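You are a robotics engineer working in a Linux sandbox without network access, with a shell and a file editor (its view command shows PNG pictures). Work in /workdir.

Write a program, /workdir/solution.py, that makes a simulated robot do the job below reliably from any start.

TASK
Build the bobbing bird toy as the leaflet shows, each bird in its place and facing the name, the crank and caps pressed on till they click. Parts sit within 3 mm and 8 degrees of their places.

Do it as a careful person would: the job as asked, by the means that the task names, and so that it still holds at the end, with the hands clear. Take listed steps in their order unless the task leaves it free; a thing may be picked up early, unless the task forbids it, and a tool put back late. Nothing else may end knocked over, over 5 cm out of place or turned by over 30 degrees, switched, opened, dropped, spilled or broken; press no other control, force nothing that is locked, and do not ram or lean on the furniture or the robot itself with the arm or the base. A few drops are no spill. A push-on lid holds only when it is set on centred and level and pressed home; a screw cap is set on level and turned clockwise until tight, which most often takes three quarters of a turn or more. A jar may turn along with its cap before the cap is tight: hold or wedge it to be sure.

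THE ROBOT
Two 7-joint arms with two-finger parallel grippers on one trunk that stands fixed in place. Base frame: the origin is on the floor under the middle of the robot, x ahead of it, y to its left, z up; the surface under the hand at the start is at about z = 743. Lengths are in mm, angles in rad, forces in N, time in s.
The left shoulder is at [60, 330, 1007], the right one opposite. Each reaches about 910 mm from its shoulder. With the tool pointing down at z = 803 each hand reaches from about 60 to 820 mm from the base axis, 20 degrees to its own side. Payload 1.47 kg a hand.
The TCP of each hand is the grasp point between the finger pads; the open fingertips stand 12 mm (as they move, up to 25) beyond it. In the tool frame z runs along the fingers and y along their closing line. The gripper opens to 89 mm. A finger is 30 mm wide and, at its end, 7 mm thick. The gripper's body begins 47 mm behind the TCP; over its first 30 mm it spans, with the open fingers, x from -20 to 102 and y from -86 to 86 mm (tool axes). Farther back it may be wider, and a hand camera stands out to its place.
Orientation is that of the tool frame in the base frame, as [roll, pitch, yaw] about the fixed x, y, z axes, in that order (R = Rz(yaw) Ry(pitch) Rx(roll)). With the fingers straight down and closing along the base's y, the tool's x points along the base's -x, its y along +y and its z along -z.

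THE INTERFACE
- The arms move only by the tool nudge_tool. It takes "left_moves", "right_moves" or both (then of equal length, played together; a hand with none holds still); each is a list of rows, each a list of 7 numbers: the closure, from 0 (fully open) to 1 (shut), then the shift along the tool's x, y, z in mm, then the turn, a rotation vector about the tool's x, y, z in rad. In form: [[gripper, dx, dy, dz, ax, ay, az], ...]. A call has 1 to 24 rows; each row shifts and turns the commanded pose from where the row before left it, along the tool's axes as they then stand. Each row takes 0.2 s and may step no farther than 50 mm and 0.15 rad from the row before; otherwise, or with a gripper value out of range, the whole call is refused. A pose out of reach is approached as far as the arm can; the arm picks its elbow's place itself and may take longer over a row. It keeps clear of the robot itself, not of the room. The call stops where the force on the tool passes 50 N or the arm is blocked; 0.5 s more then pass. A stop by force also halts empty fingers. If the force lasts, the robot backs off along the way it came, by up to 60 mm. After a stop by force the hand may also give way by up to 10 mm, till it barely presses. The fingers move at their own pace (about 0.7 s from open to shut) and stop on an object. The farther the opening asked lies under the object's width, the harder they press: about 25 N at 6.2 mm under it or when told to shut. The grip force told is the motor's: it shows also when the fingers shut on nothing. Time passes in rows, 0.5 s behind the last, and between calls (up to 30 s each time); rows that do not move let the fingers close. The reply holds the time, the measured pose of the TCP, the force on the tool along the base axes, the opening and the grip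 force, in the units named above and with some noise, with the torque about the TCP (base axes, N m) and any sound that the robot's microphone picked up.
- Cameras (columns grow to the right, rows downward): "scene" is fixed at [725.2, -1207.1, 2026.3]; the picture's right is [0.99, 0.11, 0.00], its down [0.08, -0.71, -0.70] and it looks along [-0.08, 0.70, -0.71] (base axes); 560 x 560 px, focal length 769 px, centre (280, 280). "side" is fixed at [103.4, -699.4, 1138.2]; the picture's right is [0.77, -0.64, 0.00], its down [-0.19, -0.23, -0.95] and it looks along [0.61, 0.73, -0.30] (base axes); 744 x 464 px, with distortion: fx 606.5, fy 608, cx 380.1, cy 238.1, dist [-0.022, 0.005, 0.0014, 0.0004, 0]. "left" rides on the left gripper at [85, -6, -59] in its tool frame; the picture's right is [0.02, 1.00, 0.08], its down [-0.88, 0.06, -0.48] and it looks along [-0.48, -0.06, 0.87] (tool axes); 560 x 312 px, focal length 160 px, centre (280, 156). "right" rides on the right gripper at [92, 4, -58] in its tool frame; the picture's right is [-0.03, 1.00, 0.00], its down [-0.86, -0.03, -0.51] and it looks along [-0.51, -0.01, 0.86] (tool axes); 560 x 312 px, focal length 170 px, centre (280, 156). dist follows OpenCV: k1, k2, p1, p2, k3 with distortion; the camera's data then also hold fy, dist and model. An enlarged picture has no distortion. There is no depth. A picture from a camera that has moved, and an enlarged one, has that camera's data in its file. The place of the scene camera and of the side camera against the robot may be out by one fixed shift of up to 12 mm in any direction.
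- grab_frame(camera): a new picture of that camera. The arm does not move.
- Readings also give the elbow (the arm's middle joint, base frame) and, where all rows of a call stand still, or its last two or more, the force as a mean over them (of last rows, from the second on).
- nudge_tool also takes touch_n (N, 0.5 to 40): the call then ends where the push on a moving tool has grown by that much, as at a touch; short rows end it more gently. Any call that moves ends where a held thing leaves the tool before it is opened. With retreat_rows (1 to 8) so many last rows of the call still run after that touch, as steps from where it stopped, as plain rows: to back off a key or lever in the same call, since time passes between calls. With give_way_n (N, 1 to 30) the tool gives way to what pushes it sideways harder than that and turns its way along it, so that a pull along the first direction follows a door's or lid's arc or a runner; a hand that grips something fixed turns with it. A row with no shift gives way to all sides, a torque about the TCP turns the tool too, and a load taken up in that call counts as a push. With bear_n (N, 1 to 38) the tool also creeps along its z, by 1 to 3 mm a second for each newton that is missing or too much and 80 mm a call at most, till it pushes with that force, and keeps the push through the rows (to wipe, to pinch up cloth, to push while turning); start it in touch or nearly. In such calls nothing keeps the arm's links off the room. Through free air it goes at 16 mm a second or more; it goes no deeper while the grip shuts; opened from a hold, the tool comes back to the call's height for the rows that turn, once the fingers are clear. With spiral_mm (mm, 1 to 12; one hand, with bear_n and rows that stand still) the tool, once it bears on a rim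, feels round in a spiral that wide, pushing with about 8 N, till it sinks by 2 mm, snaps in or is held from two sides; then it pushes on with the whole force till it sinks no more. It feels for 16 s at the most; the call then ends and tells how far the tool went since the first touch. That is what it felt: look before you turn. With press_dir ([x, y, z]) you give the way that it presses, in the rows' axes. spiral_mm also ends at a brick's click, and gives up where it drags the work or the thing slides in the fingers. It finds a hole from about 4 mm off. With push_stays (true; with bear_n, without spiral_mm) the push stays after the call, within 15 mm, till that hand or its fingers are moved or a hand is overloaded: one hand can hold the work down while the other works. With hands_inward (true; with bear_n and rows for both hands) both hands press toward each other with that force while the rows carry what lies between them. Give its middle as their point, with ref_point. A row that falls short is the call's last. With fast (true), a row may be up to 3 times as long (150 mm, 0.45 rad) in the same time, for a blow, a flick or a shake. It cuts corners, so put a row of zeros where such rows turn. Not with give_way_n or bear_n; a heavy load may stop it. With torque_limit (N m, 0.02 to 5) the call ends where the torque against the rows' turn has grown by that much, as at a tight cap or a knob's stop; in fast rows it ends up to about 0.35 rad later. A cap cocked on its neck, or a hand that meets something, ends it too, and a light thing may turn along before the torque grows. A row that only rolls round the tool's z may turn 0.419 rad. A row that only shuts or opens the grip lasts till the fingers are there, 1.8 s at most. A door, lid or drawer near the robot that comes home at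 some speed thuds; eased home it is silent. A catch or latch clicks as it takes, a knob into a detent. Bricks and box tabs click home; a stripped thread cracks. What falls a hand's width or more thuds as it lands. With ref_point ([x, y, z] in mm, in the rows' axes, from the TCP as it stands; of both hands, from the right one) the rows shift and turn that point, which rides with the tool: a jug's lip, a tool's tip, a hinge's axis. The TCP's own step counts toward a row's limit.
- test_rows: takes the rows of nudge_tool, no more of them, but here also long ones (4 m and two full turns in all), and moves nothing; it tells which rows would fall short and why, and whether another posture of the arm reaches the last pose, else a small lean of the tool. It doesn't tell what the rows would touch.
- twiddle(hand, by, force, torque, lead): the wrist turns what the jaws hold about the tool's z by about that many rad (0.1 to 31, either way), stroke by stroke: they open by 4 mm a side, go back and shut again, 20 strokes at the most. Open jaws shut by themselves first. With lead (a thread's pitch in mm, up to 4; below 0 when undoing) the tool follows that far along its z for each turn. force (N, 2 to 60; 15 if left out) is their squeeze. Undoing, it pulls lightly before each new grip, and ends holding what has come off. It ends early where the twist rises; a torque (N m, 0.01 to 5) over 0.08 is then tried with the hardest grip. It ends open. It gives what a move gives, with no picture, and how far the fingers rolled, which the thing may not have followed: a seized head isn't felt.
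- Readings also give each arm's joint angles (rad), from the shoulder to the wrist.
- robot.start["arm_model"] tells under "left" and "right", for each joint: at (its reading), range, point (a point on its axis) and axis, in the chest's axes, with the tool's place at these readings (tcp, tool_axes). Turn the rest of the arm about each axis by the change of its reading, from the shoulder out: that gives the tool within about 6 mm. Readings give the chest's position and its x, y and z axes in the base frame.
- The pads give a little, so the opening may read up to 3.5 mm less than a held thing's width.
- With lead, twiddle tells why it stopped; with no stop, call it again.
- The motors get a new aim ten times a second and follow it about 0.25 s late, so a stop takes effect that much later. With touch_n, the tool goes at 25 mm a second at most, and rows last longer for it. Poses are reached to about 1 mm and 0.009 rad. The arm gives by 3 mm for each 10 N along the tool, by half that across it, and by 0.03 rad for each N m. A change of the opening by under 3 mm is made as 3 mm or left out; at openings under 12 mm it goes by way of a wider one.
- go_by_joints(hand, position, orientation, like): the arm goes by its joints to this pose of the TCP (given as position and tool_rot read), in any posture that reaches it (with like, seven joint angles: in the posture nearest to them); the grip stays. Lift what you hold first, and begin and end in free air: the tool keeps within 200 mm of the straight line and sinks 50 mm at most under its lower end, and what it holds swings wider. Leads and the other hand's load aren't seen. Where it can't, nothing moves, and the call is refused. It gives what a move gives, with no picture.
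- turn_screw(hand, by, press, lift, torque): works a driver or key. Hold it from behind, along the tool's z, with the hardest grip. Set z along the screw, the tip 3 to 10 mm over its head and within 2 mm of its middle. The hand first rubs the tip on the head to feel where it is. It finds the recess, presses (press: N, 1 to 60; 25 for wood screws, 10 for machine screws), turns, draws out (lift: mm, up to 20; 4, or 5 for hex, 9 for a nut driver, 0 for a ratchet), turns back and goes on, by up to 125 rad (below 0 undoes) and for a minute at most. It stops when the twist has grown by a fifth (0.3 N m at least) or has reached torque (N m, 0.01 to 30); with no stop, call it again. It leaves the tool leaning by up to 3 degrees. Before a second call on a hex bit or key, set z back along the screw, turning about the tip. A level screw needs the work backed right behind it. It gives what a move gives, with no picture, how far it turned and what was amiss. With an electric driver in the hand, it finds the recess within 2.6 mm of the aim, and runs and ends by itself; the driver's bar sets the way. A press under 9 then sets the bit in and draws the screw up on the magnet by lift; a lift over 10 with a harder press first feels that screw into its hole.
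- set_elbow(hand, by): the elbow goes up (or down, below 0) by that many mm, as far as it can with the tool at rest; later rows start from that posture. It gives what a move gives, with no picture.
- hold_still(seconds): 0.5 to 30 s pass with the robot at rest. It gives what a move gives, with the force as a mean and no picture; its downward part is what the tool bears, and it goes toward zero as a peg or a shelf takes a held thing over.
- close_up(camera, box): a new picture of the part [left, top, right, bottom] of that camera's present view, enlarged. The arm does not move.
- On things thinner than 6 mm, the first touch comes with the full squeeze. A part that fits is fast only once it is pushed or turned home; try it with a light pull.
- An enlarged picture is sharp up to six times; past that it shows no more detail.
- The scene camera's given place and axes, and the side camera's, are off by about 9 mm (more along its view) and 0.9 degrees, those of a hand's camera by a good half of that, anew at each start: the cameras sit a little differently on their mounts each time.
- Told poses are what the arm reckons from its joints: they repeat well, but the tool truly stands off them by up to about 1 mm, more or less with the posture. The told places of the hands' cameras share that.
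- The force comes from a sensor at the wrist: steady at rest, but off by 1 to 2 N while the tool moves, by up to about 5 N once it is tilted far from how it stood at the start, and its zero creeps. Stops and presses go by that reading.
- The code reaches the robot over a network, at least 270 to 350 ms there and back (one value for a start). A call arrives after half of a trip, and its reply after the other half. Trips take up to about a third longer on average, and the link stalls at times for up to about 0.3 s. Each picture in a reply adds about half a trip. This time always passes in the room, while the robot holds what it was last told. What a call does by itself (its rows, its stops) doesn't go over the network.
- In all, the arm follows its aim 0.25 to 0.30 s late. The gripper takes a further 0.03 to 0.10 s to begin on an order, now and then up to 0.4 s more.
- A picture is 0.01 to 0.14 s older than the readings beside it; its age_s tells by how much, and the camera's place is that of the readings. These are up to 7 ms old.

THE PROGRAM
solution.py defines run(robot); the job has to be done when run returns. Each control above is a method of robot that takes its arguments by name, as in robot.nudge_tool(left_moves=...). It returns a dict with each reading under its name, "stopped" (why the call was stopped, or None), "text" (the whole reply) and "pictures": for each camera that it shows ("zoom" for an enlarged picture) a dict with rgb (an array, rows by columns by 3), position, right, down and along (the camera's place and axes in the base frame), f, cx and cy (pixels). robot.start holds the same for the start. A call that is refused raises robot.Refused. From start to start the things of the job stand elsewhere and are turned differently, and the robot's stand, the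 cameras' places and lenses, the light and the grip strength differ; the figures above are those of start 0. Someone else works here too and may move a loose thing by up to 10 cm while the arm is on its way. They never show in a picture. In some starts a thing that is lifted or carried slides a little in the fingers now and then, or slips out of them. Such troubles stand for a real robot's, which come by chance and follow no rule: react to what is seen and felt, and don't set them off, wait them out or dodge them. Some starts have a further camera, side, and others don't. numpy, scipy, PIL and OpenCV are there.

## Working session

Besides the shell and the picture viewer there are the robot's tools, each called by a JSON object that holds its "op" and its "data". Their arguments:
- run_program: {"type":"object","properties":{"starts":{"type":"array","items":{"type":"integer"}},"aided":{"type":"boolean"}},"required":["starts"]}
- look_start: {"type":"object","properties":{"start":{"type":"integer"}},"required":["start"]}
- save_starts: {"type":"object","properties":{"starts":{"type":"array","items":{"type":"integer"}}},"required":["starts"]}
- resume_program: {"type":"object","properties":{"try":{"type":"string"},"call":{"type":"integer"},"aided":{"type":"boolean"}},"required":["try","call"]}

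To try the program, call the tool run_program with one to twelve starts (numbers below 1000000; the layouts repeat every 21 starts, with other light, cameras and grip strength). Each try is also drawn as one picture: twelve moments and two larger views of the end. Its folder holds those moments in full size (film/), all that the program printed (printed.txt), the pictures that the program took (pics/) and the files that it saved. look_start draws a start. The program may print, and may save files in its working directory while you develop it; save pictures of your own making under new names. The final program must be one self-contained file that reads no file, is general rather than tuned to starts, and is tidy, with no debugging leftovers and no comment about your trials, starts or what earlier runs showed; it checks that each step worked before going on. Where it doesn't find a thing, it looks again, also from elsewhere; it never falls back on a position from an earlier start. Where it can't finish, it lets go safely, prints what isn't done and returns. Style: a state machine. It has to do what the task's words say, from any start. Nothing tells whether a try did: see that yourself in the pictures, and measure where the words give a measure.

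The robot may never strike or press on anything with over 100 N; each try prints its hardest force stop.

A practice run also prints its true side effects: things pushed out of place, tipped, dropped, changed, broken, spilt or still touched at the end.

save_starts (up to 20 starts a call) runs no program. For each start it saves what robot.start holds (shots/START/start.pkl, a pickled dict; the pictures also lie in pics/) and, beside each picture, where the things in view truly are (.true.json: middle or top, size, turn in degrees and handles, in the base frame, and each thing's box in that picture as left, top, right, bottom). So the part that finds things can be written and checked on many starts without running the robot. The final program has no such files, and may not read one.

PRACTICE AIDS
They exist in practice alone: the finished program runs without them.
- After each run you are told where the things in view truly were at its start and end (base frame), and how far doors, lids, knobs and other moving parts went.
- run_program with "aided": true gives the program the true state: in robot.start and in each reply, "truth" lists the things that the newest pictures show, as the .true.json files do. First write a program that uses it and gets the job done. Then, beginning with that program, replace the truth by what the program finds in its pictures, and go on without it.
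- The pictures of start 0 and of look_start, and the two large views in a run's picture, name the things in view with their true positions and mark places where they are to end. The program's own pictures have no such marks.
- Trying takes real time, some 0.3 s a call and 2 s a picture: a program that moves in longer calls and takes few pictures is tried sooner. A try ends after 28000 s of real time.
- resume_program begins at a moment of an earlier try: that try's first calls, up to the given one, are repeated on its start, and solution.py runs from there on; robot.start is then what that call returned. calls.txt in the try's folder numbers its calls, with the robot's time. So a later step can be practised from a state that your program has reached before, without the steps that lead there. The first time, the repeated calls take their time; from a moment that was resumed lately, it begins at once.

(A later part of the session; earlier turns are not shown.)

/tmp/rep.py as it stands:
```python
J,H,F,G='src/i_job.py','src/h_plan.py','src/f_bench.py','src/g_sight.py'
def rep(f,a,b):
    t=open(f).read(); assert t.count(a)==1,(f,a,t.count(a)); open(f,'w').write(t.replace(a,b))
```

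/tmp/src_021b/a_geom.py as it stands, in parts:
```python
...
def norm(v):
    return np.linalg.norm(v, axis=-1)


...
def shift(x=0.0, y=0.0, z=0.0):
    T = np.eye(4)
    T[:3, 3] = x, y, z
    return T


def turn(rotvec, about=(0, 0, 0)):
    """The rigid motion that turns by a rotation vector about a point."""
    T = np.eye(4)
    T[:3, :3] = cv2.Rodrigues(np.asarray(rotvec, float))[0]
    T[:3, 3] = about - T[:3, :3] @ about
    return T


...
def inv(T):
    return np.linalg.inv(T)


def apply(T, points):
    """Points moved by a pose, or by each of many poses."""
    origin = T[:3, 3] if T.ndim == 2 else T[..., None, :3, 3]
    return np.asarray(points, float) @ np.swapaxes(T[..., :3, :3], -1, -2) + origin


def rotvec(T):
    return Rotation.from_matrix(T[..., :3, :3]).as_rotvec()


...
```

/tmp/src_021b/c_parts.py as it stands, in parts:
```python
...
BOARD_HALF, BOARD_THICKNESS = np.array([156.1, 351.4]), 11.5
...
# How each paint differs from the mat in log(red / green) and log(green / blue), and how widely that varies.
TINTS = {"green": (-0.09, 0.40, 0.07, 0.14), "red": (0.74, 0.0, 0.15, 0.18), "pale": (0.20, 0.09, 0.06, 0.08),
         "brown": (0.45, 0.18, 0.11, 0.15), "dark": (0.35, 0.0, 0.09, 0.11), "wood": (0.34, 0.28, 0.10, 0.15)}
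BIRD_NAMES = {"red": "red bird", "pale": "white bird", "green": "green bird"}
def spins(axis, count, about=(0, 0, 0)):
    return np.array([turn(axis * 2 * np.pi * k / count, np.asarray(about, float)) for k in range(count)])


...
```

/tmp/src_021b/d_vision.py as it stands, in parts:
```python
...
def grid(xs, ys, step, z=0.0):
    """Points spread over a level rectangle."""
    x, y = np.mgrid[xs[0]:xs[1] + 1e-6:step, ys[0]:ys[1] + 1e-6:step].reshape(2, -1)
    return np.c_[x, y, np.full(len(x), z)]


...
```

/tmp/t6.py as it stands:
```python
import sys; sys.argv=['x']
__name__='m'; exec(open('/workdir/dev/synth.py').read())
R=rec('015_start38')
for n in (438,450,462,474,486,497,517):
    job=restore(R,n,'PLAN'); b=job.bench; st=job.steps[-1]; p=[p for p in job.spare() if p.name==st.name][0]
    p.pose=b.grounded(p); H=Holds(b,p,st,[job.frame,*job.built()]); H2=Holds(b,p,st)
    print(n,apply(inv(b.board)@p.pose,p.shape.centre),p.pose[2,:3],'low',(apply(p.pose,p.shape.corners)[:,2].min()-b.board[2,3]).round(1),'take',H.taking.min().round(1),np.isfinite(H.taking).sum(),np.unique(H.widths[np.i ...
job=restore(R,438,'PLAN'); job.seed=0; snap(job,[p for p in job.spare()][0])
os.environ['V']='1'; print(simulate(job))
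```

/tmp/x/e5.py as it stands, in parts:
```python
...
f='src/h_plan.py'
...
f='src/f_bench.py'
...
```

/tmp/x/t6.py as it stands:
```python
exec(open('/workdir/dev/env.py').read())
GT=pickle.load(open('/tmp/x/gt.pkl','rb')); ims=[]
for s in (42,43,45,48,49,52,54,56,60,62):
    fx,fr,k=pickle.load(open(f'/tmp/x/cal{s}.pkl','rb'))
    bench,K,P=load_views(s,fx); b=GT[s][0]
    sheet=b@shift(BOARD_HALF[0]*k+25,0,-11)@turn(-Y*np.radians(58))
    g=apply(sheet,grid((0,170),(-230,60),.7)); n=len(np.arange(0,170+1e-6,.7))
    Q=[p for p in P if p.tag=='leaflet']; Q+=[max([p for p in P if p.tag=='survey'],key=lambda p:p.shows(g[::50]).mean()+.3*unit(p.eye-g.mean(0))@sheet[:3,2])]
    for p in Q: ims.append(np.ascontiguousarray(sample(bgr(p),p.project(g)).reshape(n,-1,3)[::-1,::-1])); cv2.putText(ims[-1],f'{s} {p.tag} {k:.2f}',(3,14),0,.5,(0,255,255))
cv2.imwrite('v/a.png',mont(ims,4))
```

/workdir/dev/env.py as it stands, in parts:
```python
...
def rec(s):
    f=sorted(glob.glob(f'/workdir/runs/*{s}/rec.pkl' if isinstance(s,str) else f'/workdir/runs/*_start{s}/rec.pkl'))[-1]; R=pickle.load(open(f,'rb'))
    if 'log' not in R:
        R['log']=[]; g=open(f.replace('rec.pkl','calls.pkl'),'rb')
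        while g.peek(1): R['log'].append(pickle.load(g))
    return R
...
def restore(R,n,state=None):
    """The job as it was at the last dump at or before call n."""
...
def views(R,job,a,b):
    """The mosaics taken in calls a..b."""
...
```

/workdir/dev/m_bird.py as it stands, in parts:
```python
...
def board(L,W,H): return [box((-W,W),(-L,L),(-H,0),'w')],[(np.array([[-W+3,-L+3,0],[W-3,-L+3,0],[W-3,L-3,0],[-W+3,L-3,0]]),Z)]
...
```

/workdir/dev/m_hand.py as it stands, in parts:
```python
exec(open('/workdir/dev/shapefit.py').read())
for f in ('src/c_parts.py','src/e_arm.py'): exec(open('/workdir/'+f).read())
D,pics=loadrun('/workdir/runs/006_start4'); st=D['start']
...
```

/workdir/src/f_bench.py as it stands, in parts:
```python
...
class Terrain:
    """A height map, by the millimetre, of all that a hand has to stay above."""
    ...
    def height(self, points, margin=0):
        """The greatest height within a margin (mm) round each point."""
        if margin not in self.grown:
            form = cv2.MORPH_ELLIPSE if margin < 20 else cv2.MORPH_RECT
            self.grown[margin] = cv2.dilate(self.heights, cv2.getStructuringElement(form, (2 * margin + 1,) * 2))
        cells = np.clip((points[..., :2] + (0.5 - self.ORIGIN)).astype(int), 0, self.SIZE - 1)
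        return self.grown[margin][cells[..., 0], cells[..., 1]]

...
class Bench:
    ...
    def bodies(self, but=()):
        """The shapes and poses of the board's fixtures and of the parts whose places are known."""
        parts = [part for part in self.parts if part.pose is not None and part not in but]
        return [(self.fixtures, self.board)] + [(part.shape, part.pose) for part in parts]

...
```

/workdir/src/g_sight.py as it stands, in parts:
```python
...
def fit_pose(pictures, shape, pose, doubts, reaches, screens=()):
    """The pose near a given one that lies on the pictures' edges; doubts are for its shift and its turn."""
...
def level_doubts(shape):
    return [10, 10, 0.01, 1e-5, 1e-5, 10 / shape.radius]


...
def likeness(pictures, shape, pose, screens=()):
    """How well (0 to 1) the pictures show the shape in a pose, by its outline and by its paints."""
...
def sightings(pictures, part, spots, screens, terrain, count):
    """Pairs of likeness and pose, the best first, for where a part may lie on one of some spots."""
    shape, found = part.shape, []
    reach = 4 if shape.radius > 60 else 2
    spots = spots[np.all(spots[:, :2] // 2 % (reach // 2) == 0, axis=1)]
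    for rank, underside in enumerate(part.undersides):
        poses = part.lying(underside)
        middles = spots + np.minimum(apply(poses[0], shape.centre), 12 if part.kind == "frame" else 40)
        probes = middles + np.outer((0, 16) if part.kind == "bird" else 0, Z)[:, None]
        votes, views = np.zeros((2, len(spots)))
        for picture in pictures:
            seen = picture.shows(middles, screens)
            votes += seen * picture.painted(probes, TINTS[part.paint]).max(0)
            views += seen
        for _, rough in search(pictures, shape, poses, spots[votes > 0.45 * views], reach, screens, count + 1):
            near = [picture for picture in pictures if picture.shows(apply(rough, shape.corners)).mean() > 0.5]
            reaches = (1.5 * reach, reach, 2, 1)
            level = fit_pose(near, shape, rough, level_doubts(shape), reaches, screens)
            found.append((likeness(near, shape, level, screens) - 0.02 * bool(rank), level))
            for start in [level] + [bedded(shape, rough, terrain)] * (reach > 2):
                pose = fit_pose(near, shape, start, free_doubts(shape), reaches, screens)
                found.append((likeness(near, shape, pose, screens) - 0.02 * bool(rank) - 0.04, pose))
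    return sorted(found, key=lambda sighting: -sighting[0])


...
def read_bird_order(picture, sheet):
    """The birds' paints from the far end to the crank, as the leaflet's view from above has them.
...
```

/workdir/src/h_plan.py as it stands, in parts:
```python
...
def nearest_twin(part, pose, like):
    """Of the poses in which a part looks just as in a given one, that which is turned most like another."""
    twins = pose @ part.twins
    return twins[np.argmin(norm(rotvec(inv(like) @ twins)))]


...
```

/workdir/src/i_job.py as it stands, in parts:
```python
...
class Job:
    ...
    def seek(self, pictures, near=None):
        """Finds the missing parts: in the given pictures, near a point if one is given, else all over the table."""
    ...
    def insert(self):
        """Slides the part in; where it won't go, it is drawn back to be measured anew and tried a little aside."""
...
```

View /tmp/m.png

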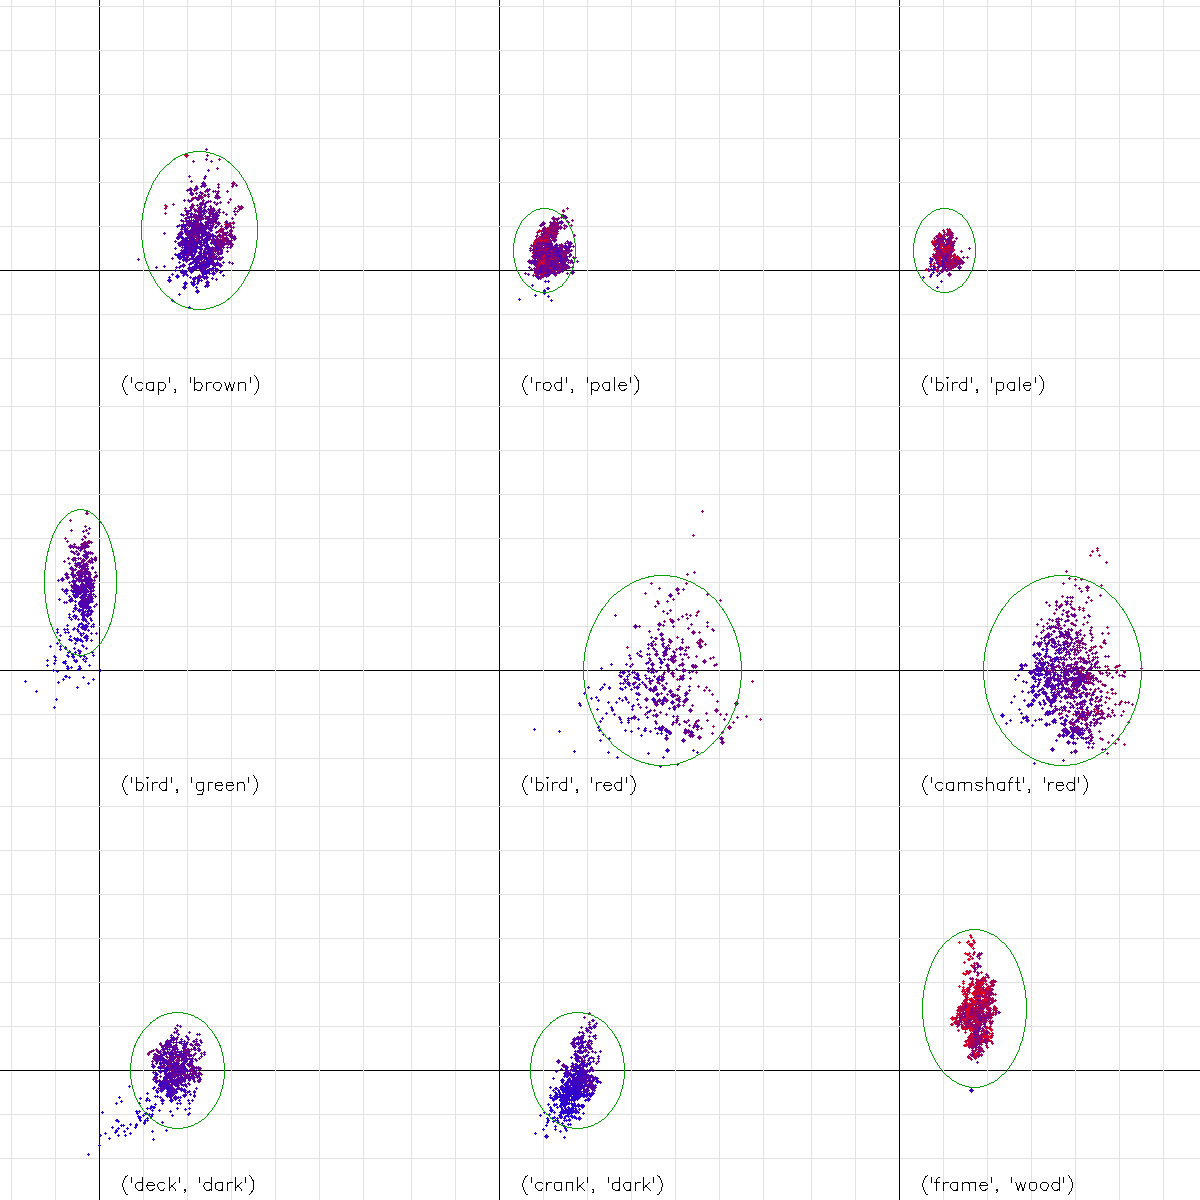

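```bash
cd /workdir && python - <<'EOF'
exec(open('/tmp/rep.py').read())
rep('src/c_parts.py','''TINTS = {"green": (-0.09, 0.40, 0.07, 0.14), "red": (0.74, 0.0, 0.15, 0.18), "pale": (0.20, 0.09, 0.06, 0.08),
         "brown": (0.45, 0.18, 0.11, 0.15), "dark": (0.35, 0.0, 0.09, 0.11), "wood": (0.34, 0.28, 0.10, 0.15)}''',
'''TINTS = {"green": (-0.10, 0.46, 0.07, 0.17), "red": (0.76, 0.12, 0.16, 0.28), "pale": (0.22, 0.11, 0.065, 0.10),
         "brown": (0.46, 0.32, 0.11, 0.24), "dark": (0.35, 0.02, 0.09, 0.16), "wood": (0.34, 0.33, 0.10, 0.19)}''')
rep(G,'''            level = fit_pose(near, shape, rough, level_doubts(shape), reaches, screens)
''','''            ways = spins(Z, 2 if part.kind == "cap" else 1, apply(rough, shape.centre)) @ rough
            fits = [fit_pose(near, shape, way, level_doubts(shape), reaches, screens) for way in ways]
            level = max(fits, key=lambda fit: likeness(near, shape, fit, screens))
''')
EOF
cat > /tmp/t2.py <<'EOF'
import sys; sys.dont_write_bytecode=True
exec(open('/workdir/dev/env.py').read())
R=rec('024_start155'); job=restore(R,291,'RECOVER'); b=job.bench; cap=job.hold.part; sh=cap.shape; cap.pose=None
spots=grid((400,660),(-120,120),2); spots[:,2]=b.floor.height(spots)
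for a,c in [(292,303),(426,437),(688,699)]+[(k,k+29) for k in (305,335,364,393,438,467,496,525,700,730,760,790)]:
    P=views(R,job,a,c)
    for s,q in sightings(P,cap,spots[spots[:,2]>750],b.bodies(),Terrain(b.floor.heights,b.bodies()),1)[:1]: print(a,len(P),round(s,2),apply(q,sh.centre),q[:3,2])
EOF
python /tmp/t2.py
cat > /tmp/t5.py <<'EOF'
import sys; sys.dont_write_bytecode=True
exec(open('/workdir/dev/env.py').read())
from multiprocessing import Pool
cv2.setNumThreads(1)
if sys.argv[1]=='old': TINTS.update({"green": (-0.09, 0.40, 0.07, 0.14), "red": (0.74, 0.0, 0.15, 0.18), "pale": (0.20, 0.09, 0.06, 0.08),
         "brown": (0.45, 0.18, 0.11, 0.15), "dark": (0.35, 0.0, 0.09, 0.11), "wood": (0.34, 0.28, 0.10, 0.15)})
def LOG(*a): pass
_s=sightings
def one(s):
    global sightings
    R=rec(s); ks=[k for k in R['keep'] if isinstance(k,tuple)]
    n=[k[0] for k in ks if k[1]=='PLAN'][0]; m=[k[0] for k in ks if k[1]=='FIND_PARTS'][-1]; job=restore(R,n,'PLAN'); b=job.bench
    ref=[(p.name,apply(p.pose,p.shape.centre),p.pose) for p in b.parts[1:] if p.pose is not None]
    V=views(R,job,8,m); P=sum(([p for p in V if p.side==sd and p.tiles>=2 and p.f/norm(p.eye-job.frame.pose[:3,3])<1.9 and p.tiles==max(p.tiles,2)] for sd in('left','right')),[])
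    P=sum((sorted([p for p in V if p.side==sd],key=lambda p:-p.size.prod()/p.f**2)[:3] for sd in('left','right')),[])
    for p in b.parts[1:]: p.pose=None
    true,false={},{}
    def sightings(pics,part,*a):
        out=_s(pics,part,*a)
        for sc,q in out:
            c=apply(q,part.shape.centre); d,i=min((norm(c-r[1]),i) for i,r in enumerate(ref) if r[0]==part.name)
            if d<5: true[i]=max(true.get(i,0),sc)
            elif d>20: false[part.name]=max(false.get(part.name,0),sc)
        return out
    def stop(): raise Trouble
    job.look_all_over=stop
    with suppress(Trouble): job.seek(P)
    bad=[p.name+('?' if p.pose is None else '!') for p in b.parts[1:] if p.pose is None or min(norm(apply(p.pose,p.shape.centre)-r[1])+10*norm(rotvec(inv(r[2])@nearest_twin(p,p.pose,r[2]))) for r in ref if r[0]==p.name)>5]
    sheet=b.board@shift(BOARD_HALF[0]*b.scale+25,0,-BOARD_THICKNESS)@turn(-Y*np.radians(58))
    rd=sorted((read_bird_order(p,sheet) for p in P),key=lambda r:-r[0]); want=tuple(st.name for st in job.steps[-3:])
    ok=[r[0] for r in rd if r[1] and tuple(BIRD_NAMES[x] for x in r[1])==want]; no=[r[0] for r in rd if r[1] and tuple(BIRD_NAMES[x] for x in r[1])!=want]
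    i=min(true,key=true.get); f=max(false,key=false.get)
    print(s,'lowest %s %.2f'%(ref[i][0],true[i]),'| false %s %.2f'%(f,false[f]),'| leaflet %.2f wrong %.2f'%(max(ok+[0]),max(no+[0])),bad,flush=True)
runs=[f.split('/')[-2] for f in sorted(glob.glob('/workdir/runs/*/rec.pkl')) if f.split('/')[-2][:3] not in('019','020','022','023')]
runs=list({r[3:]:r for r in runs}.values())
with Pool(2) as P: P.map(one,runs,1)
EOF
(OMP_NUM_THREADS=1 python /tmp/t5.py new > /tmp/new.txt 2>&1; OMP_NUM_THREADS=1 python /tmp/t5.py old > /tmp/old.txt 2>&1) &
sleep 500; cat /tmp/new.txt
```

```text
292 3 0.86 [530.72   6.83 760.75] [-0.51  0.86  0.09]
426 3 0.83 [530.19   7.7  763.7 ] [-0.5   0.86  0.  ]
688 3 0.87 [530.03   7.58 763.7 ] [-0.48  0.88  0.  ]
305 6 0.89 [530.41   6.85 763.7 ] [-0.51  0.86  0.  ]
335 5 0.91 [530.26   6.64 763.7 ] [-0.5   0.87  0.  ]
364 5 0.93 [530.24   6.66 763.7 ] [-0.5   0.87  0.  ]
393 5 0.9 [530.39   6.68 763.7 ] [-0.5   0.87  0.  ]
438 4 0.91 [529.95   6.27 763.7 ] [-0.51  0.86  0.  ]
467 5 0.85 [530.09   6.81 763.7 ] [-0.5   0.86  0.  ]
496 5 0.92 [530.11   6.8  763.7 ] [-0.51  0.86  0.  ]
525 5 0.9 [530.11   6.6  763.7 ] [-0.5   0.86  0.  ]
700 5 0.94 [530.55   7.35 763.7 ] [-0.51  0.86  0.  ]
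730 5 0.91 [529.31   9.05 758.72] [-0.21  0.31  0.93]
760 5 0.89 [530.31   6.55 763.7 ] [-0.49  0.87  0.  ]
790 5 0.82 [530.84   7.83 762.52] [-0.5   0.86  0.05]
010_start4 lowest camshaft 0.77 | false red bird 0.68 | leaflet 0.99 wrong 0.00 []
011_start28 lowest rod 0.77 | false rod 0.77 | leaflet 0.00 wrong 0.00 ['rod!']
011_start31 lowest camshaft 0.74 | false rod 0.58 | leaflet 0.97 wrong 0.00 []
012_start0 lowest camshaft 0.78 | false rod 0.80 | leaflet 0.97 wrong 0.11 ['rod!', 'rod!', 'cap?']
012_start12 lowest rod 0.76 | false camshaft 0.59 | leaflet 0.97 wrong 0.01 []
012_start1 lowest camshaft 0.75 | false cap 0.61 | leaflet 0.13 wrong 0.05 ['deck?']
012_start23 lowest camshaft 0.78 | false rod 0.67 | leaflet 0.96 wrong 0.00 []
012_start14 lowest green bird 0.72 | false deck 0.57 | leaflet 1.00 wrong 0.00 ['green bird?']
012_start26 lowest green bird 0.76 | false red bird 0.59 | leaflet 0.99 wrong 0.00 []
014_start22 lowest rod 0.67 | false cap 0.95 | leaflet 0.90 wrong 0.01 ['deck?', 'rod?', 'rod?', 'cap!']
014_start24 lowest rod 0.72 | false cap 0.68 | leaflet 0.78 wrong 0.00 ['deck?']
014_start27 lowest camshaft 0.74 | false red bird 0.62 | leaflet 1.00 wrong 0.02 ['deck?']
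014_start29 lowest camshaft 0.81 | false camshaft 0.55 | leaflet 0.00 wrong 0.00 ['red bird?']
014_start30 lowest rod 0.68 | false rod 0.75 | leaflet 0.29 wrong 0.05 ['camshaft?', 'rod!']
014_start35 lowest camshaft 0.74 | false rod 0.80 | leaflet 1.00 wrong 0.00 []
```

```bash
cd /workdir && pkill -f t5.py; sleep 1; pkill -f t5.py; python - <<'EOF'
t=open('/tmp/t5.py').read().split('\n')
t=[l for l in t if not l.startswith('    P=sum((sorted')]
i=[k for k,l in enumerate(t) if l.startswith('    V=views')][0]
t[i]="    V=views(R,job,8,m); V=[p for k,p in enumerate(V) if k==0 or norm(p.eye-V[k-1].eye)>3]; P=sum(([p for p in V if p.side==sd][-3:] for sd in('left','right')),[])"
t.insert(-2,"runs=runs[::-1][:36]")
open('/tmp/t6.py','w').write('\n'.join(t))
EOF
tail -4 /tmp/t6.py
```

```text
runs=[f.split('/')[-2] for f in sorted(glob.glob('/workdir/runs/*/rec.pkl')) if f.split('/')[-2][:3] not in('019','020','022','023')]
runs=list({r[3:]:r for r in runs}.values())
runs=runs[::-1][:36]
with Pool(2) as P: P.map(one,runs,1)
```

```bash
cd /workdir && ps aux | grep -c "tmp/t[5]"; ls /tmp/t6.py && export OMP_NUM_THREADS=1 && python /tmp/t6.py new > /tmp/new.txt 2>&1; python /tmp/t6.py old > /tmp/old.txt 2>&1; join <(sort /tmp/new.txt) <(sort /tmp/old.txt)
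```

```text
0
/tmp/t6.py
Still running in the background as job /tmp/bash_jobs.1000/026b278d9e40 (pid 17708).
```

```bash
cd /workdir && for s in 147 158 159 154 151 152 160; do echo "--- $s"; grep -h "leans\|\] spin\|askew\|TROUBLE" runs/024_start$s/log.txt | cut -c1-150; done
```

```text
--- 147
[389] leans ('red bird', 2.4, [2.3, 2.4, 1.8]) ('white bird', 1.7, [2.1, 1.7, 1.5]) ('green bird', 1.1, [-0.8, -1.1, -1.5])
[398] spin 1.67
[398] askew red bird 0.79 0.07 right [  -0.02   -1.      0.      0.04   -0.     -1.    612.21 -152.5   905.31]
[420] leans ('red bird', 1.9, [-2.0, -1.7, -1.9]) ('white bird', 0.9, [0.8, 0.9, 0.5]) ('green bird', 2.4, [-2.4, -2.1, -2.5])
[426] spin -0.93
[426] askew green bird 0.81 0.08 right [ -0.02  -1.     0.    -0.03  -0.    -1.   620.07 -56.21 899.67]
[450] leans ('red bird', 1.2, [1.2, 1.0, 1.6]) ('white bird', 1.4, [1.3, 1.3, 1.5]) ('green bird', 0.9, [-1.0, -0.8, -0.9])
[456] spin -0.7
--- 158
[230] TROUBLE the left hand was stopped: stopped (left hand): the held thing left the tool; the commanded pose is now the measured one
[345] TROUBLE the right hand was stopped: stopped (right hand): the held thing left the tool; the commanded pose is now the measured one
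[403] TROUBLE the right hand was stopped: stopped in row 5 (right hand): the held thing left the tool; the commanded pose is now the measured one
[449] TROUBLE the frame isn't where it should be
[487] leans ('red bird', 2.7, [2.6, 2.8, 2.7]) ('white bird', 2.4, [2.4, 2.5, 2.4]) ('green bird', 2.4, [-2.5, -2.1, -2.4])
[493] spin 2.04
[493] askew red bird 0.91 0.08 right [   0.46    0.89   -0.01    0.04   -0.03   -1.    600.72 -169.41  906.95]
[518] leans ('red bird', 1.9, [-1.6, -2.0, -1.3]) ('white bird', 2.4, [2.4, 2.4, 2.7]) ('green bird', 2.7, [-2.7, -2.7, -2.1])
[524] spin 0.92
[524] askew white bird 0.81 0.09 right [   0.45    0.89   -0.01    0.04   -0.03   -1.    622.69 -126.54  903.38]
[549] leans ('red bird', 2.4, [-2.5, -2.3, -2.3]) ('white bird', 0.5, [0.1, -0.1, 0.3]) ('green bird', 2.6, [-2.7, -2.6, -2.6])
[554] spin 0.97
[554] askew red bird 0.8 0.09 right [   0.46    0.89   -0.     -0.03    0.01   -1.    605.69 -173.51  907.36]
[576] leans ('red bird', 0.7, [0.6, 1.0, 0.5]) ('white bird', 0.9, [0.6, 0.9, 0.9]) ('green bird', 2.8, [-2.9, -2.3, -2.8])
[581] spin 2.55
[581] askew green bird 0.94 0.25 right [  0.48   0.88  -0.    -0.04   0.01  -1.   650.93 -85.46 902.43]
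[604] leans ('red bird', 2.3, [2.2, 2.2, 2.6]) ('white bird', 1.8, [1.5, 1.8, 2.2]) ('green bird', 0.9, [-0.9, -0.8, -0.2])
[610] spin 2.67
[610] askew red bird 0.75 0.07 right [   0.46    0.89    0.      0.04   -0.02   -1.    599.63 -170.08  908.45]
[633] leans ('red bird', 1.5, [-1.8, -1.3, -1.5]) ('white bird', 1.7, [1.3, 1.8, 1.7]) ('green bird', 1.4, [-1.4, -1.1, -1.4])
[641] spin 1.64
--- 159
[380] leans ('red bird', 2.6, [-2.7, -2.6, -2.4]) ('white bird', 1.1, [0.9, 1.1, 1.1]) ('green bird', 1.2, [-1.3, -0.7, -1.0])
[385] spin -9.87
[385] askew crank 1.23 1.09 left [  0.99   0.     0.17   0.17  -0.17  -0.97 647.96 131.95 823.79]
[410] leans ('red bird', 2.5, [2.4, 2.5, 2.8]) ('white bird', 2.3, [2.3, 1.8, 2.3]) ('green bird', 2.2, [1.7, 2.1, 2.2])
[415] spin 0.22
[415] askew red bird 0.83 0.36 right [  0.01  -1.     0.     0.21   0.    -0.98 646.57 -35.42 915.4 ]
[439] leans ('red bird', 2.0, [-2.0, -1.9, -2.2]) ('white bird', 0.7, [0.6, 0.7, 0.6]) ('green bird', 2.0, [-2.0, -1.5, -2.0])
[445] spin -2.53
--- 154
[356] leans ('red bird', 2.7, [2.6, 2.7, 2.2]) ('white bird', 2.2, [2.2, 2.3, 2.0]) ('green bird', 1.1, [-1.1, -1.1, -1.3])
[363] spin 0.94
[363] askew red bird 0.9 0.34 left [ -0.02  -1.     0.     0.13  -0.    -0.99 647.33  73.88 910.64]
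[385] leans ('red bird', 0.9, [-0.8, -1.3, -0.7]) ('white bird', 2.3, [2.3, 1.8, 2.2]) ('green bird', 1.3, [-1.2, -1.8, -1.3])
[391] spin 0.39
[391] askew white bird 0.78 0.35 left [  0.02   1.     0.     0.13  -0.    -0.99 644.52  24.44 906.02]
[416] leans ('red bird', 1.6, [-1.2, -1.9, -1.6]) ('white bird', 1.0, [1.1, 0.8, 0.8]) ('green bird', 2.3, [-2.0, -2.4, -2.3])
[422] spin 1.28
[422] askew green bird 0.78 0.38 right [  0.03   1.    -0.     0.21  -0.01  -0.98 637.74 -25.04 905.73]
[448] leans ('red bird', 1.7, [-1.7, -1.6, -1.6]) ('white bird', 1.4, [1.4, 1.2, 1.0]) ('green bird', 0.8, [-0.6, -0.8, -0.7])
[454] spin 1.74
--- 151
[322] leans ('red bird', 2.1, [2.1, 1.9, 2.2]) ('white bird', 1.8, [1.8, 1.7, 2.0]) ('green bird', 0.6, [-0.5, -0.4, -0.6])
[328] spin 6.12
[328] askew crank 0.77 2.21 right [  -0.99    0.03   -0.11    0.11    0.17   -0.98  544.55 -162.52  803.63]
[353] leans ('red bird', 2.1, [-1.8, -2.4, -2.1]) ('white bird', 1.0, [-0.7, -1.4, -1.0]) ('green bird', 2.2, [-1.8, -2.3, -2.2])
[360] spin 0.3
[360] askew green bird 0.74 0.06 right [  0.03   1.    -0.     0.04  -0.    -1.   544.46 -95.24 897.67]
[382] leans ('red bird', 1.5, [1.5, 1.4, 1.7]) ('white bird', 1.2, [1.2, 1.1, 1.2]) ('green bird', 1.2, [-1.0, -1.1, -1.2])
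[388] spin 1.82
--- 152
[169] TROUBLE the fingers didn't close on it as they should
[338] leans ('red bird', 1.3, [-1.7, -1.1, -0.9]) ('white bird', 2.0, [1.2, 1.6, 1.8]) ('green bird', 1.2, [-1.3, -0.9, -1.0])
[344] spin 0.29
--- 160
[367] leans ('red bird', 2.3, [-2.3, -2.1, -2.5]) ('white bird', 2.2, [2.3, 2.2, 1.9]) ('green bird', 1.6, [-1.6, -1.5, -1.9])
[372] spin -2.15
[372] askew red bird 0.78 0.33 left [ -0.04   1.     0.01   0.05   0.01  -1.   635.33  45.06 899.5 ]
[397] leans ('red bird', 1.5, [0.9, 1.4, 1.6]) ('white bird', 2.0, [1.7, 2.0, 2.3]) ('green bird', 2.1, [-2.2, -2.1, -1.8])
[402] spin -0.89
[402] askew green bird 0.71 0.38 right [  0.07  -1.     0.01   0.04  -0.    -1.   641.65 -50.2  895.75]
[424] leans ('red bird', 1.6, [1.5, 1.6, 1.7]) ('white bird', 1.9, [1.8, 1.9, 2.1]) ('green bird', 0.5, [-0.6, -0.5, -0.3])
[429] spin -0.89
```

```bash
sleep 420; wc -l /tmp/new.txt /tmp/old.txt; join <(sort /tmp/new.txt) <(sort /tmp/old.txt)
```

```text
  36 /tmp/new.txt
  21 /tmp/old.txt
  57 total
017_start91 lowest green bird 0.81 | false rod 0.61 | leaflet 1.00 wrong 0.00 [] lowest green bird 0.81 | false camshaft 0.51 | leaflet 0.99 wrong 0.00 []
017_start94 lowest camshaft 0.82 | false rod 0.63 | leaflet 0.81 wrong 0.07 [] lowest camshaft 0.82 | false rod 0.63 | leaflet 0.82 wrong 0.07 []
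017_start95 lowest crank 0.82 | false red bird 0.65 | leaflet 0.99 wrong 0.00 [] lowest crank 0.82 | false red bird 0.64 | leaflet 1.00 wrong 0.00 []
017_start97 lowest camshaft 0.76 | false rod 0.58 | leaflet 0.99 wrong 0.00 [] lowest camshaft 0.76 | false rod 0.58 | leaflet 0.99 wrong 0.00 []
017_start99 lowest camshaft 0.82 | false red bird 0.66 | leaflet 0.97 wrong 0.00 [] lowest camshaft 0.82 | false white bird 0.49 | leaflet 0.97 wrong 0.00 []
021_start128 lowest white bird 0.81 | false rod 0.60 | leaflet 0.00 wrong 0.00 [] lowest white bird 0.81 | false rod 0.60 | leaflet 0.00 wrong 0.00 []
021_start129 lowest camshaft 0.53 | false rod 0.76 | leaflet 1.00 wrong 0.09 [] lowest camshaft 0.53 | false rod 0.76 | leaflet 1.00 wrong 0.08 ['camshaft?']
021_start132 lowest green bird 0.78 | false cap 0.65 | leaflet 0.99 wrong 0.01 ['deck?'] lowest green bird 0.78 | false cap 0.65 | leaflet 1.00 wrong 0.01 ['deck?']
021_start136 lowest camshaft 0.81 | false rod 0.67 | leaflet 0.93 wrong 0.00 [] lowest camshaft 0.81 | false camshaft 0.47 | leaflet 0.93 wrong 0.00 []
021_start137 lowest rod 0.80 | false cap 0.65 | leaflet 1.00 wrong 0.00 [] lowest rod 0.80 | false cap 0.65 | leaflet 1.00 wrong 0.00 []
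021_start140 lowest rod 0.73 | false rod 0.60 | leaflet 0.96 wrong 0.00 [] lowest rod 0.73 | false rod 0.60 | leaflet 0.92 wrong 0.00 []
021_start141 lowest camshaft 0.81 | false red bird 0.66 | leaflet 0.98 wrong 0.00 [] lowest camshaft 0.81 | false rod 0.55 | leaflet 0.99 wrong 0.00 []
021_start145 lowest rod 0.80 | false red bird 0.60 | leaflet 1.00 wrong 0.07 ['camshaft?'] lowest camshaft 0.50 | false red bird 0.56 | leaflet 1.00 wrong 0.06 ['camshaft?']
024_start147 lowest green bird 0.80 | false red bird 0.61 | leaflet 0.00 wrong 0.00 [] lowest green bird 0.80 | false rod 0.60 | leaflet 0.00 wrong 0.00 []
024_start151 lowest green bird 0.81 | false rod 0.77 | leaflet 0.51 wrong 0.00 [] lowest green bird 0.81 | false rod 0.38 | leaflet 0.50 wrong 0.00 []
024_start152 lowest camshaft 0.80 | false rod 0.61 | leaflet 0.18 wrong 0.00 [] lowest camshaft 0.80 | false rod 0.61 | leaflet 0.18 wrong 0.00 []
024_start154 lowest camshaft 0.79 | false red bird 0.62 | leaflet 0.99 wrong 0.00 [] lowest camshaft 0.79 | false camshaft 0.50 | leaflet 0.99 wrong 0.00 []
024_start155 lowest rod 0.75 | false rod 0.69 | leaflet 1.00 wrong 0.16 [] lowest rod 0.75 | false rod 0.69 | leaflet 1.00 wrong 0.15 []
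024_start158 lowest camshaft 0.79 | false rod 0.63 | leaflet 0.98 wrong 0.00 [] lowest camshaft 0.79 | false rod 0.63 | leaflet 0.98 wrong 0.00 []
024_start159 lowest camshaft 0.77 | false red bird 0.62 | leaflet 1.00 wrong 0.00 [] lowest camshaft 0.77 | false red bird 0.60 | leaflet 1.00 wrong 0.00 []
024_start160 lowest green bird 0.72 | false rod 0.58 | leaflet 0.98 wrong 0.00 ['green bird?'] lowest green bird 0.72 | false rod 0.58 | leaflet 0.97 wrong 0.00 ['green bird?']
```

```bash
sleep 400; wc -l /tmp/old.txt; join <(sort /tmp/new.txt) <(sort /tmp/old.txt) | head -15
```

```text
36 /tmp/old.txt
014_start44 lowest green bird 0.81 | false rod 0.65 | leaflet 0.55 wrong 0.11 [] lowest camshaft 0.57 | false deck 0.57 | leaflet 0.47 wrong 0.08 []
015_start34 lowest green bird 0.76 | false red bird 0.57 | leaflet 0.00 wrong 0.01 [] lowest green bird 0.76 | false red bird 0.56 | leaflet 0.00 wrong 0.01 []
015_start36 lowest rod 0.77 | false red bird 0.64 | leaflet 0.99 wrong 0.00 [] lowest rod 0.77 | false camshaft 0.49 | leaflet 0.98 wrong 0.00 []
015_start38 lowest camshaft 0.80 | false deck 0.52 | leaflet 1.00 wrong 0.05 [] lowest camshaft 0.80 | false deck 0.52 | leaflet 1.00 wrong 0.03 []
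016_start32 lowest green bird 0.81 | false red bird 0.67 | leaflet 0.54 wrong 0.00 [] lowest red bird 0.76 | false rod 0.55 | leaflet 0.52 wrong 0.00 []
016_start37 lowest camshaft 0.79 | false rod 0.69 | leaflet 1.00 wrong 0.00 [] lowest camshaft 0.79 | false rod 0.69 | leaflet 1.00 wrong 0.00 []
016_start39 lowest rod 0.74 | false red bird 0.65 | leaflet 1.00 wrong 0.00 [] lowest rod 0.74 | false cap 0.61 | leaflet 1.00 wrong 0.00 []
016_start40 lowest red bird 0.74 | false red bird 0.56 | leaflet 1.00 wrong 0.01 [] lowest red bird 0.74 | false deck 0.53 | leaflet 1.00 wrong 0.01 []
016_start41 lowest deck 0.81 | false rod 0.63 | leaflet 0.99 wrong 0.11 [] lowest deck 0.81 | false rod 0.53 | leaflet 1.00 wrong 0.10 []
016_start47 lowest rod 0.79 | false deck 0.54 | leaflet 0.00 wrong 0.10 [] lowest rod 0.79 | false deck 0.54 | leaflet 0.00 wrong 0.10 []
016_start70 lowest camshaft 0.82 | false rod 0.63 | leaflet 0.98 wrong 0.00 [] lowest camshaft 0.82 | false rod 0.63 | leaflet 0.99 wrong 0.00 []
017_start100 lowest deck 0.76 | false rod 0.81 | leaflet 0.95 wrong 0.00 [] lowest deck 0.76 | false rod 0.81 | leaflet 0.93 wrong 0.00 []
017_start84 lowest camshaft 0.83 | false cap 0.60 | leaflet 0.78 wrong 0.14 [] lowest camshaft 0.83 | false rod 0.58 | leaflet 0.81 wrong 0.14 []
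017_start88 lowest rod 0.79 | false red bird 0.63 | leaflet 1.00 wrong 0.00 [] lowest rod 0.79 | false deck 0.60 | leaflet 1.00 wrong 0.00 []
017_start89 lowest camshaft 0.51 | false red bird 0.61 | leaflet 0.98 wrong 0.00 ['camshaft?'] lowest camshaft 0.76 | false red bird 0.60 | leaflet 0.98 wrong 0.00 []
```

```bash
cd /workdir && python - <<'EOF'
exec(open('/tmp/rep.py').read())
rep('src/c_parts.py','"red": (0.76, 0.12, 0.16, 0.28), "pale": (0.22, 0.11, 0.065, 0.10)','"red": (0.78, 0.06, 0.15, 0.26), "pale": (0.20, 0.10, 0.06, 0.09)')
EOF
sed -n 40,66p runs/024_start155/log.txt | cut -c1-200; grep -n "\[44[0-9]\]" runs/024_start158/log.txt | cut -c1-200; grep -n "\[16[5-9]\]" runs/024_start152/log.txt | cut -c1-200; ls runs/024_start158 | grep s44; (OMP_NUM_THREADS=1 python /tmp/t6.py new > /tmp/new2.txt 2>&1 &)
```

```text
[58] == APPROACH
  [59] 117s nudge l [430.2, 348.1, 1052.9] F[0.2, 0.2, 0.2] gap 41.2  
  [60] 122s go_by l [723.3, 45.5, 860.4] F[-0.2, 0.1, 0.3] gap 41.2  
[61] refit camshaft 0.83 [-0.71  2.54  0.  ] [ 0.   -0.    0.04]
[61] == GRASP
  [62] 127s nudge l [728.8, 48.2, 791.1] F[-0.2, 0.4, 0.3] gap 41.2 {'touch_n': 5} 
[62] grasp [ 0.01 -0.11  0.33]
  [63] 128s nudge l [728.9, 48.3, 791.2] F[0.2, 0.5, 0.3] gap 31.5  
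  [64] 131s nudge l [728.4, 48.7, 861.4] F[-0.3, 0.2, -0.3] gap 31.3  
[65] in hand camshaft 0.14 -0.1 [ 1.17  0.07 -2.39] [-0.31 -1.33 -0.42] SLID
[65] TROUBLE it isn't seen in the fingers
[65] == RECOVER
  [66] 132s nudge l [728.4, 48.6, 861.1] F[-0.3, 0.2, -0.3] gap 0.0  {'stopped': 'stopped in row 1 (left hand): the held thing left the tool; the commanded pose is now the ', 'stopped in row 1 (left h
  [67] 133s nudge r [430.9, -293.3, 1054.8] F[-0.4, 0.7, 0.2] gap 88.8  
  [68] 135s nudge l [728.4, 48.7, 861.1] F[-0.4, 0.4, -0.2] gap 88.8  
  [69] 138s go_by l [659.3, 99.2, 1004.1] F[-0.3, 0.0, 0.4] gap 88.8  
  [72] 142s go_by l [616.8, -49.6, 960.6] F[-0.7, 0.6, -0.9] gap 88.8  
  [75] 145s go_by l [744.8, 68.5, 1018.8] F[0.6, -0.2, 0.2] gap 88.8  
[77] refit frame 0.86 [-0.16  0.88  0.  ] [0.   0.   0.02]
[77] refit camshaft 0.08 [-2.11 -0.73  0.05] [-0.39 -2.02 -0.24]
[77] refit red bird 0.79 [ 0.16  0.07 -0.  ] [-0.   -0.    1.92]
[77] refit white bird 0.74 [ 0.6   0.25 -0.  ] [ 0.    0.   -3.01]
[77] refit green bird 0.69 [ 0.34  0.54 -0.  ] [ 0.   -0.   -1.51]
[77] refit crank 0.82 [-0.77 -0.62 -0.  ] [-0.    0.    2.26]
[77] refit rod 0.72 [0.07 0.67 0.  ] [ 0.   -0.   -2.49]
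[77] refit rod 0.74 [0.17 0.55 0.  ] [-0.   -0.    1.88]
[77] refit cap 1.0 [ 0.04  0.1  -0.  ] [  0.    -0.   -14.73]
647:[440] refit green bird 0.96 [-0.45 -0.19 -0.  ] [-0.   -0.    0.35]
648:[440] == GRASP
649:  [441] 898s nudge r [531.9, 96.7, 781.5] F[-1.4, 0.6, -1.0] gap 83.2 {'touch_n': 5} 
650:[441] grasp [0.65 0.38 0.03]
651:  [442] 900s nudge r [531.8, 96.8, 781.8] F[-1.3, 0.7, -1.1] gap 73.2  
652:  [443] 902s nudge r [531.8, 96.2, 845.4] F[-1.3, 0.6, -1.2] gap 73.2  
653:[443] AIM LOST [ 0.15 -0.09  6.58]
654:[444] in hand green bird 0.97 0.01 [-0.29  0.41  1.  ] [-0.67  0.25 -0.39] 
655:[444] == CARRY
656:[444] vantage [ 90. -30.   0.]
657:  [445] 905s nudge r [531.8, 96.3, 845.5] F[-1.3, 0.7, -1.2] gap 73.2  
658:[445] AIM LOST [  0.   -0.1 139.9]
659:  [446] 908s go_by r [705.6, -124.3, 985.8] F[-0.2, 0.7, -0.5] gap 73.6  
660:  [447] 911s nudge r [705.7, -123.3, 935.0] F[-0.2, 0.7, -0.4] gap 73.6 {'touch_n': 10} 
661:[447] == LINE_UP
662:[448] in hand green bird 0.95 0.41 [-3.24  0.36  6.19] [ -2.09 -25.92   0.33] SLID
663:[449] refit frame 0.33 [ 5.55  3.11 -0.23] [ -0.     0.03 -10.63]
664:[449] TROUBLE the frame isn't where it should be
665:[449] == RECOVER
215:  [165] 322s go_by r [779.9, -11.3, 852.3] F[2.2, -1.4, 1.4] gap 27.6  
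216:[166] refit cap 1.0 [-0.75  0.54 -0.  ] [ 0. -0. -0.]
217:[166] == GRASP
218:  [167] 327s nudge r [779.2, -10.6, 782.6] F[2.5, -0.9, 1.8] gap 27.6 {'touch_n': 5} 
219:[167] grasp [ 0.41 -0.25  0.02]
220:  [168] 328s nudge r [779.2, -10.6, 782.6] F[2.7, -1.1, 1.6] gap 0.0  
221:  [169] 330s nudge r [779.2, -10.6, 782.6] F[2.5, -0.8, 1.5] gap 28.1  
222:[169] TROUBLE the fingers didn't close on it as they should
223:[169] == RECOVER
s440_113.jpg
s444_114.jpg
s448_115.jpg
s449_116.jpg
```

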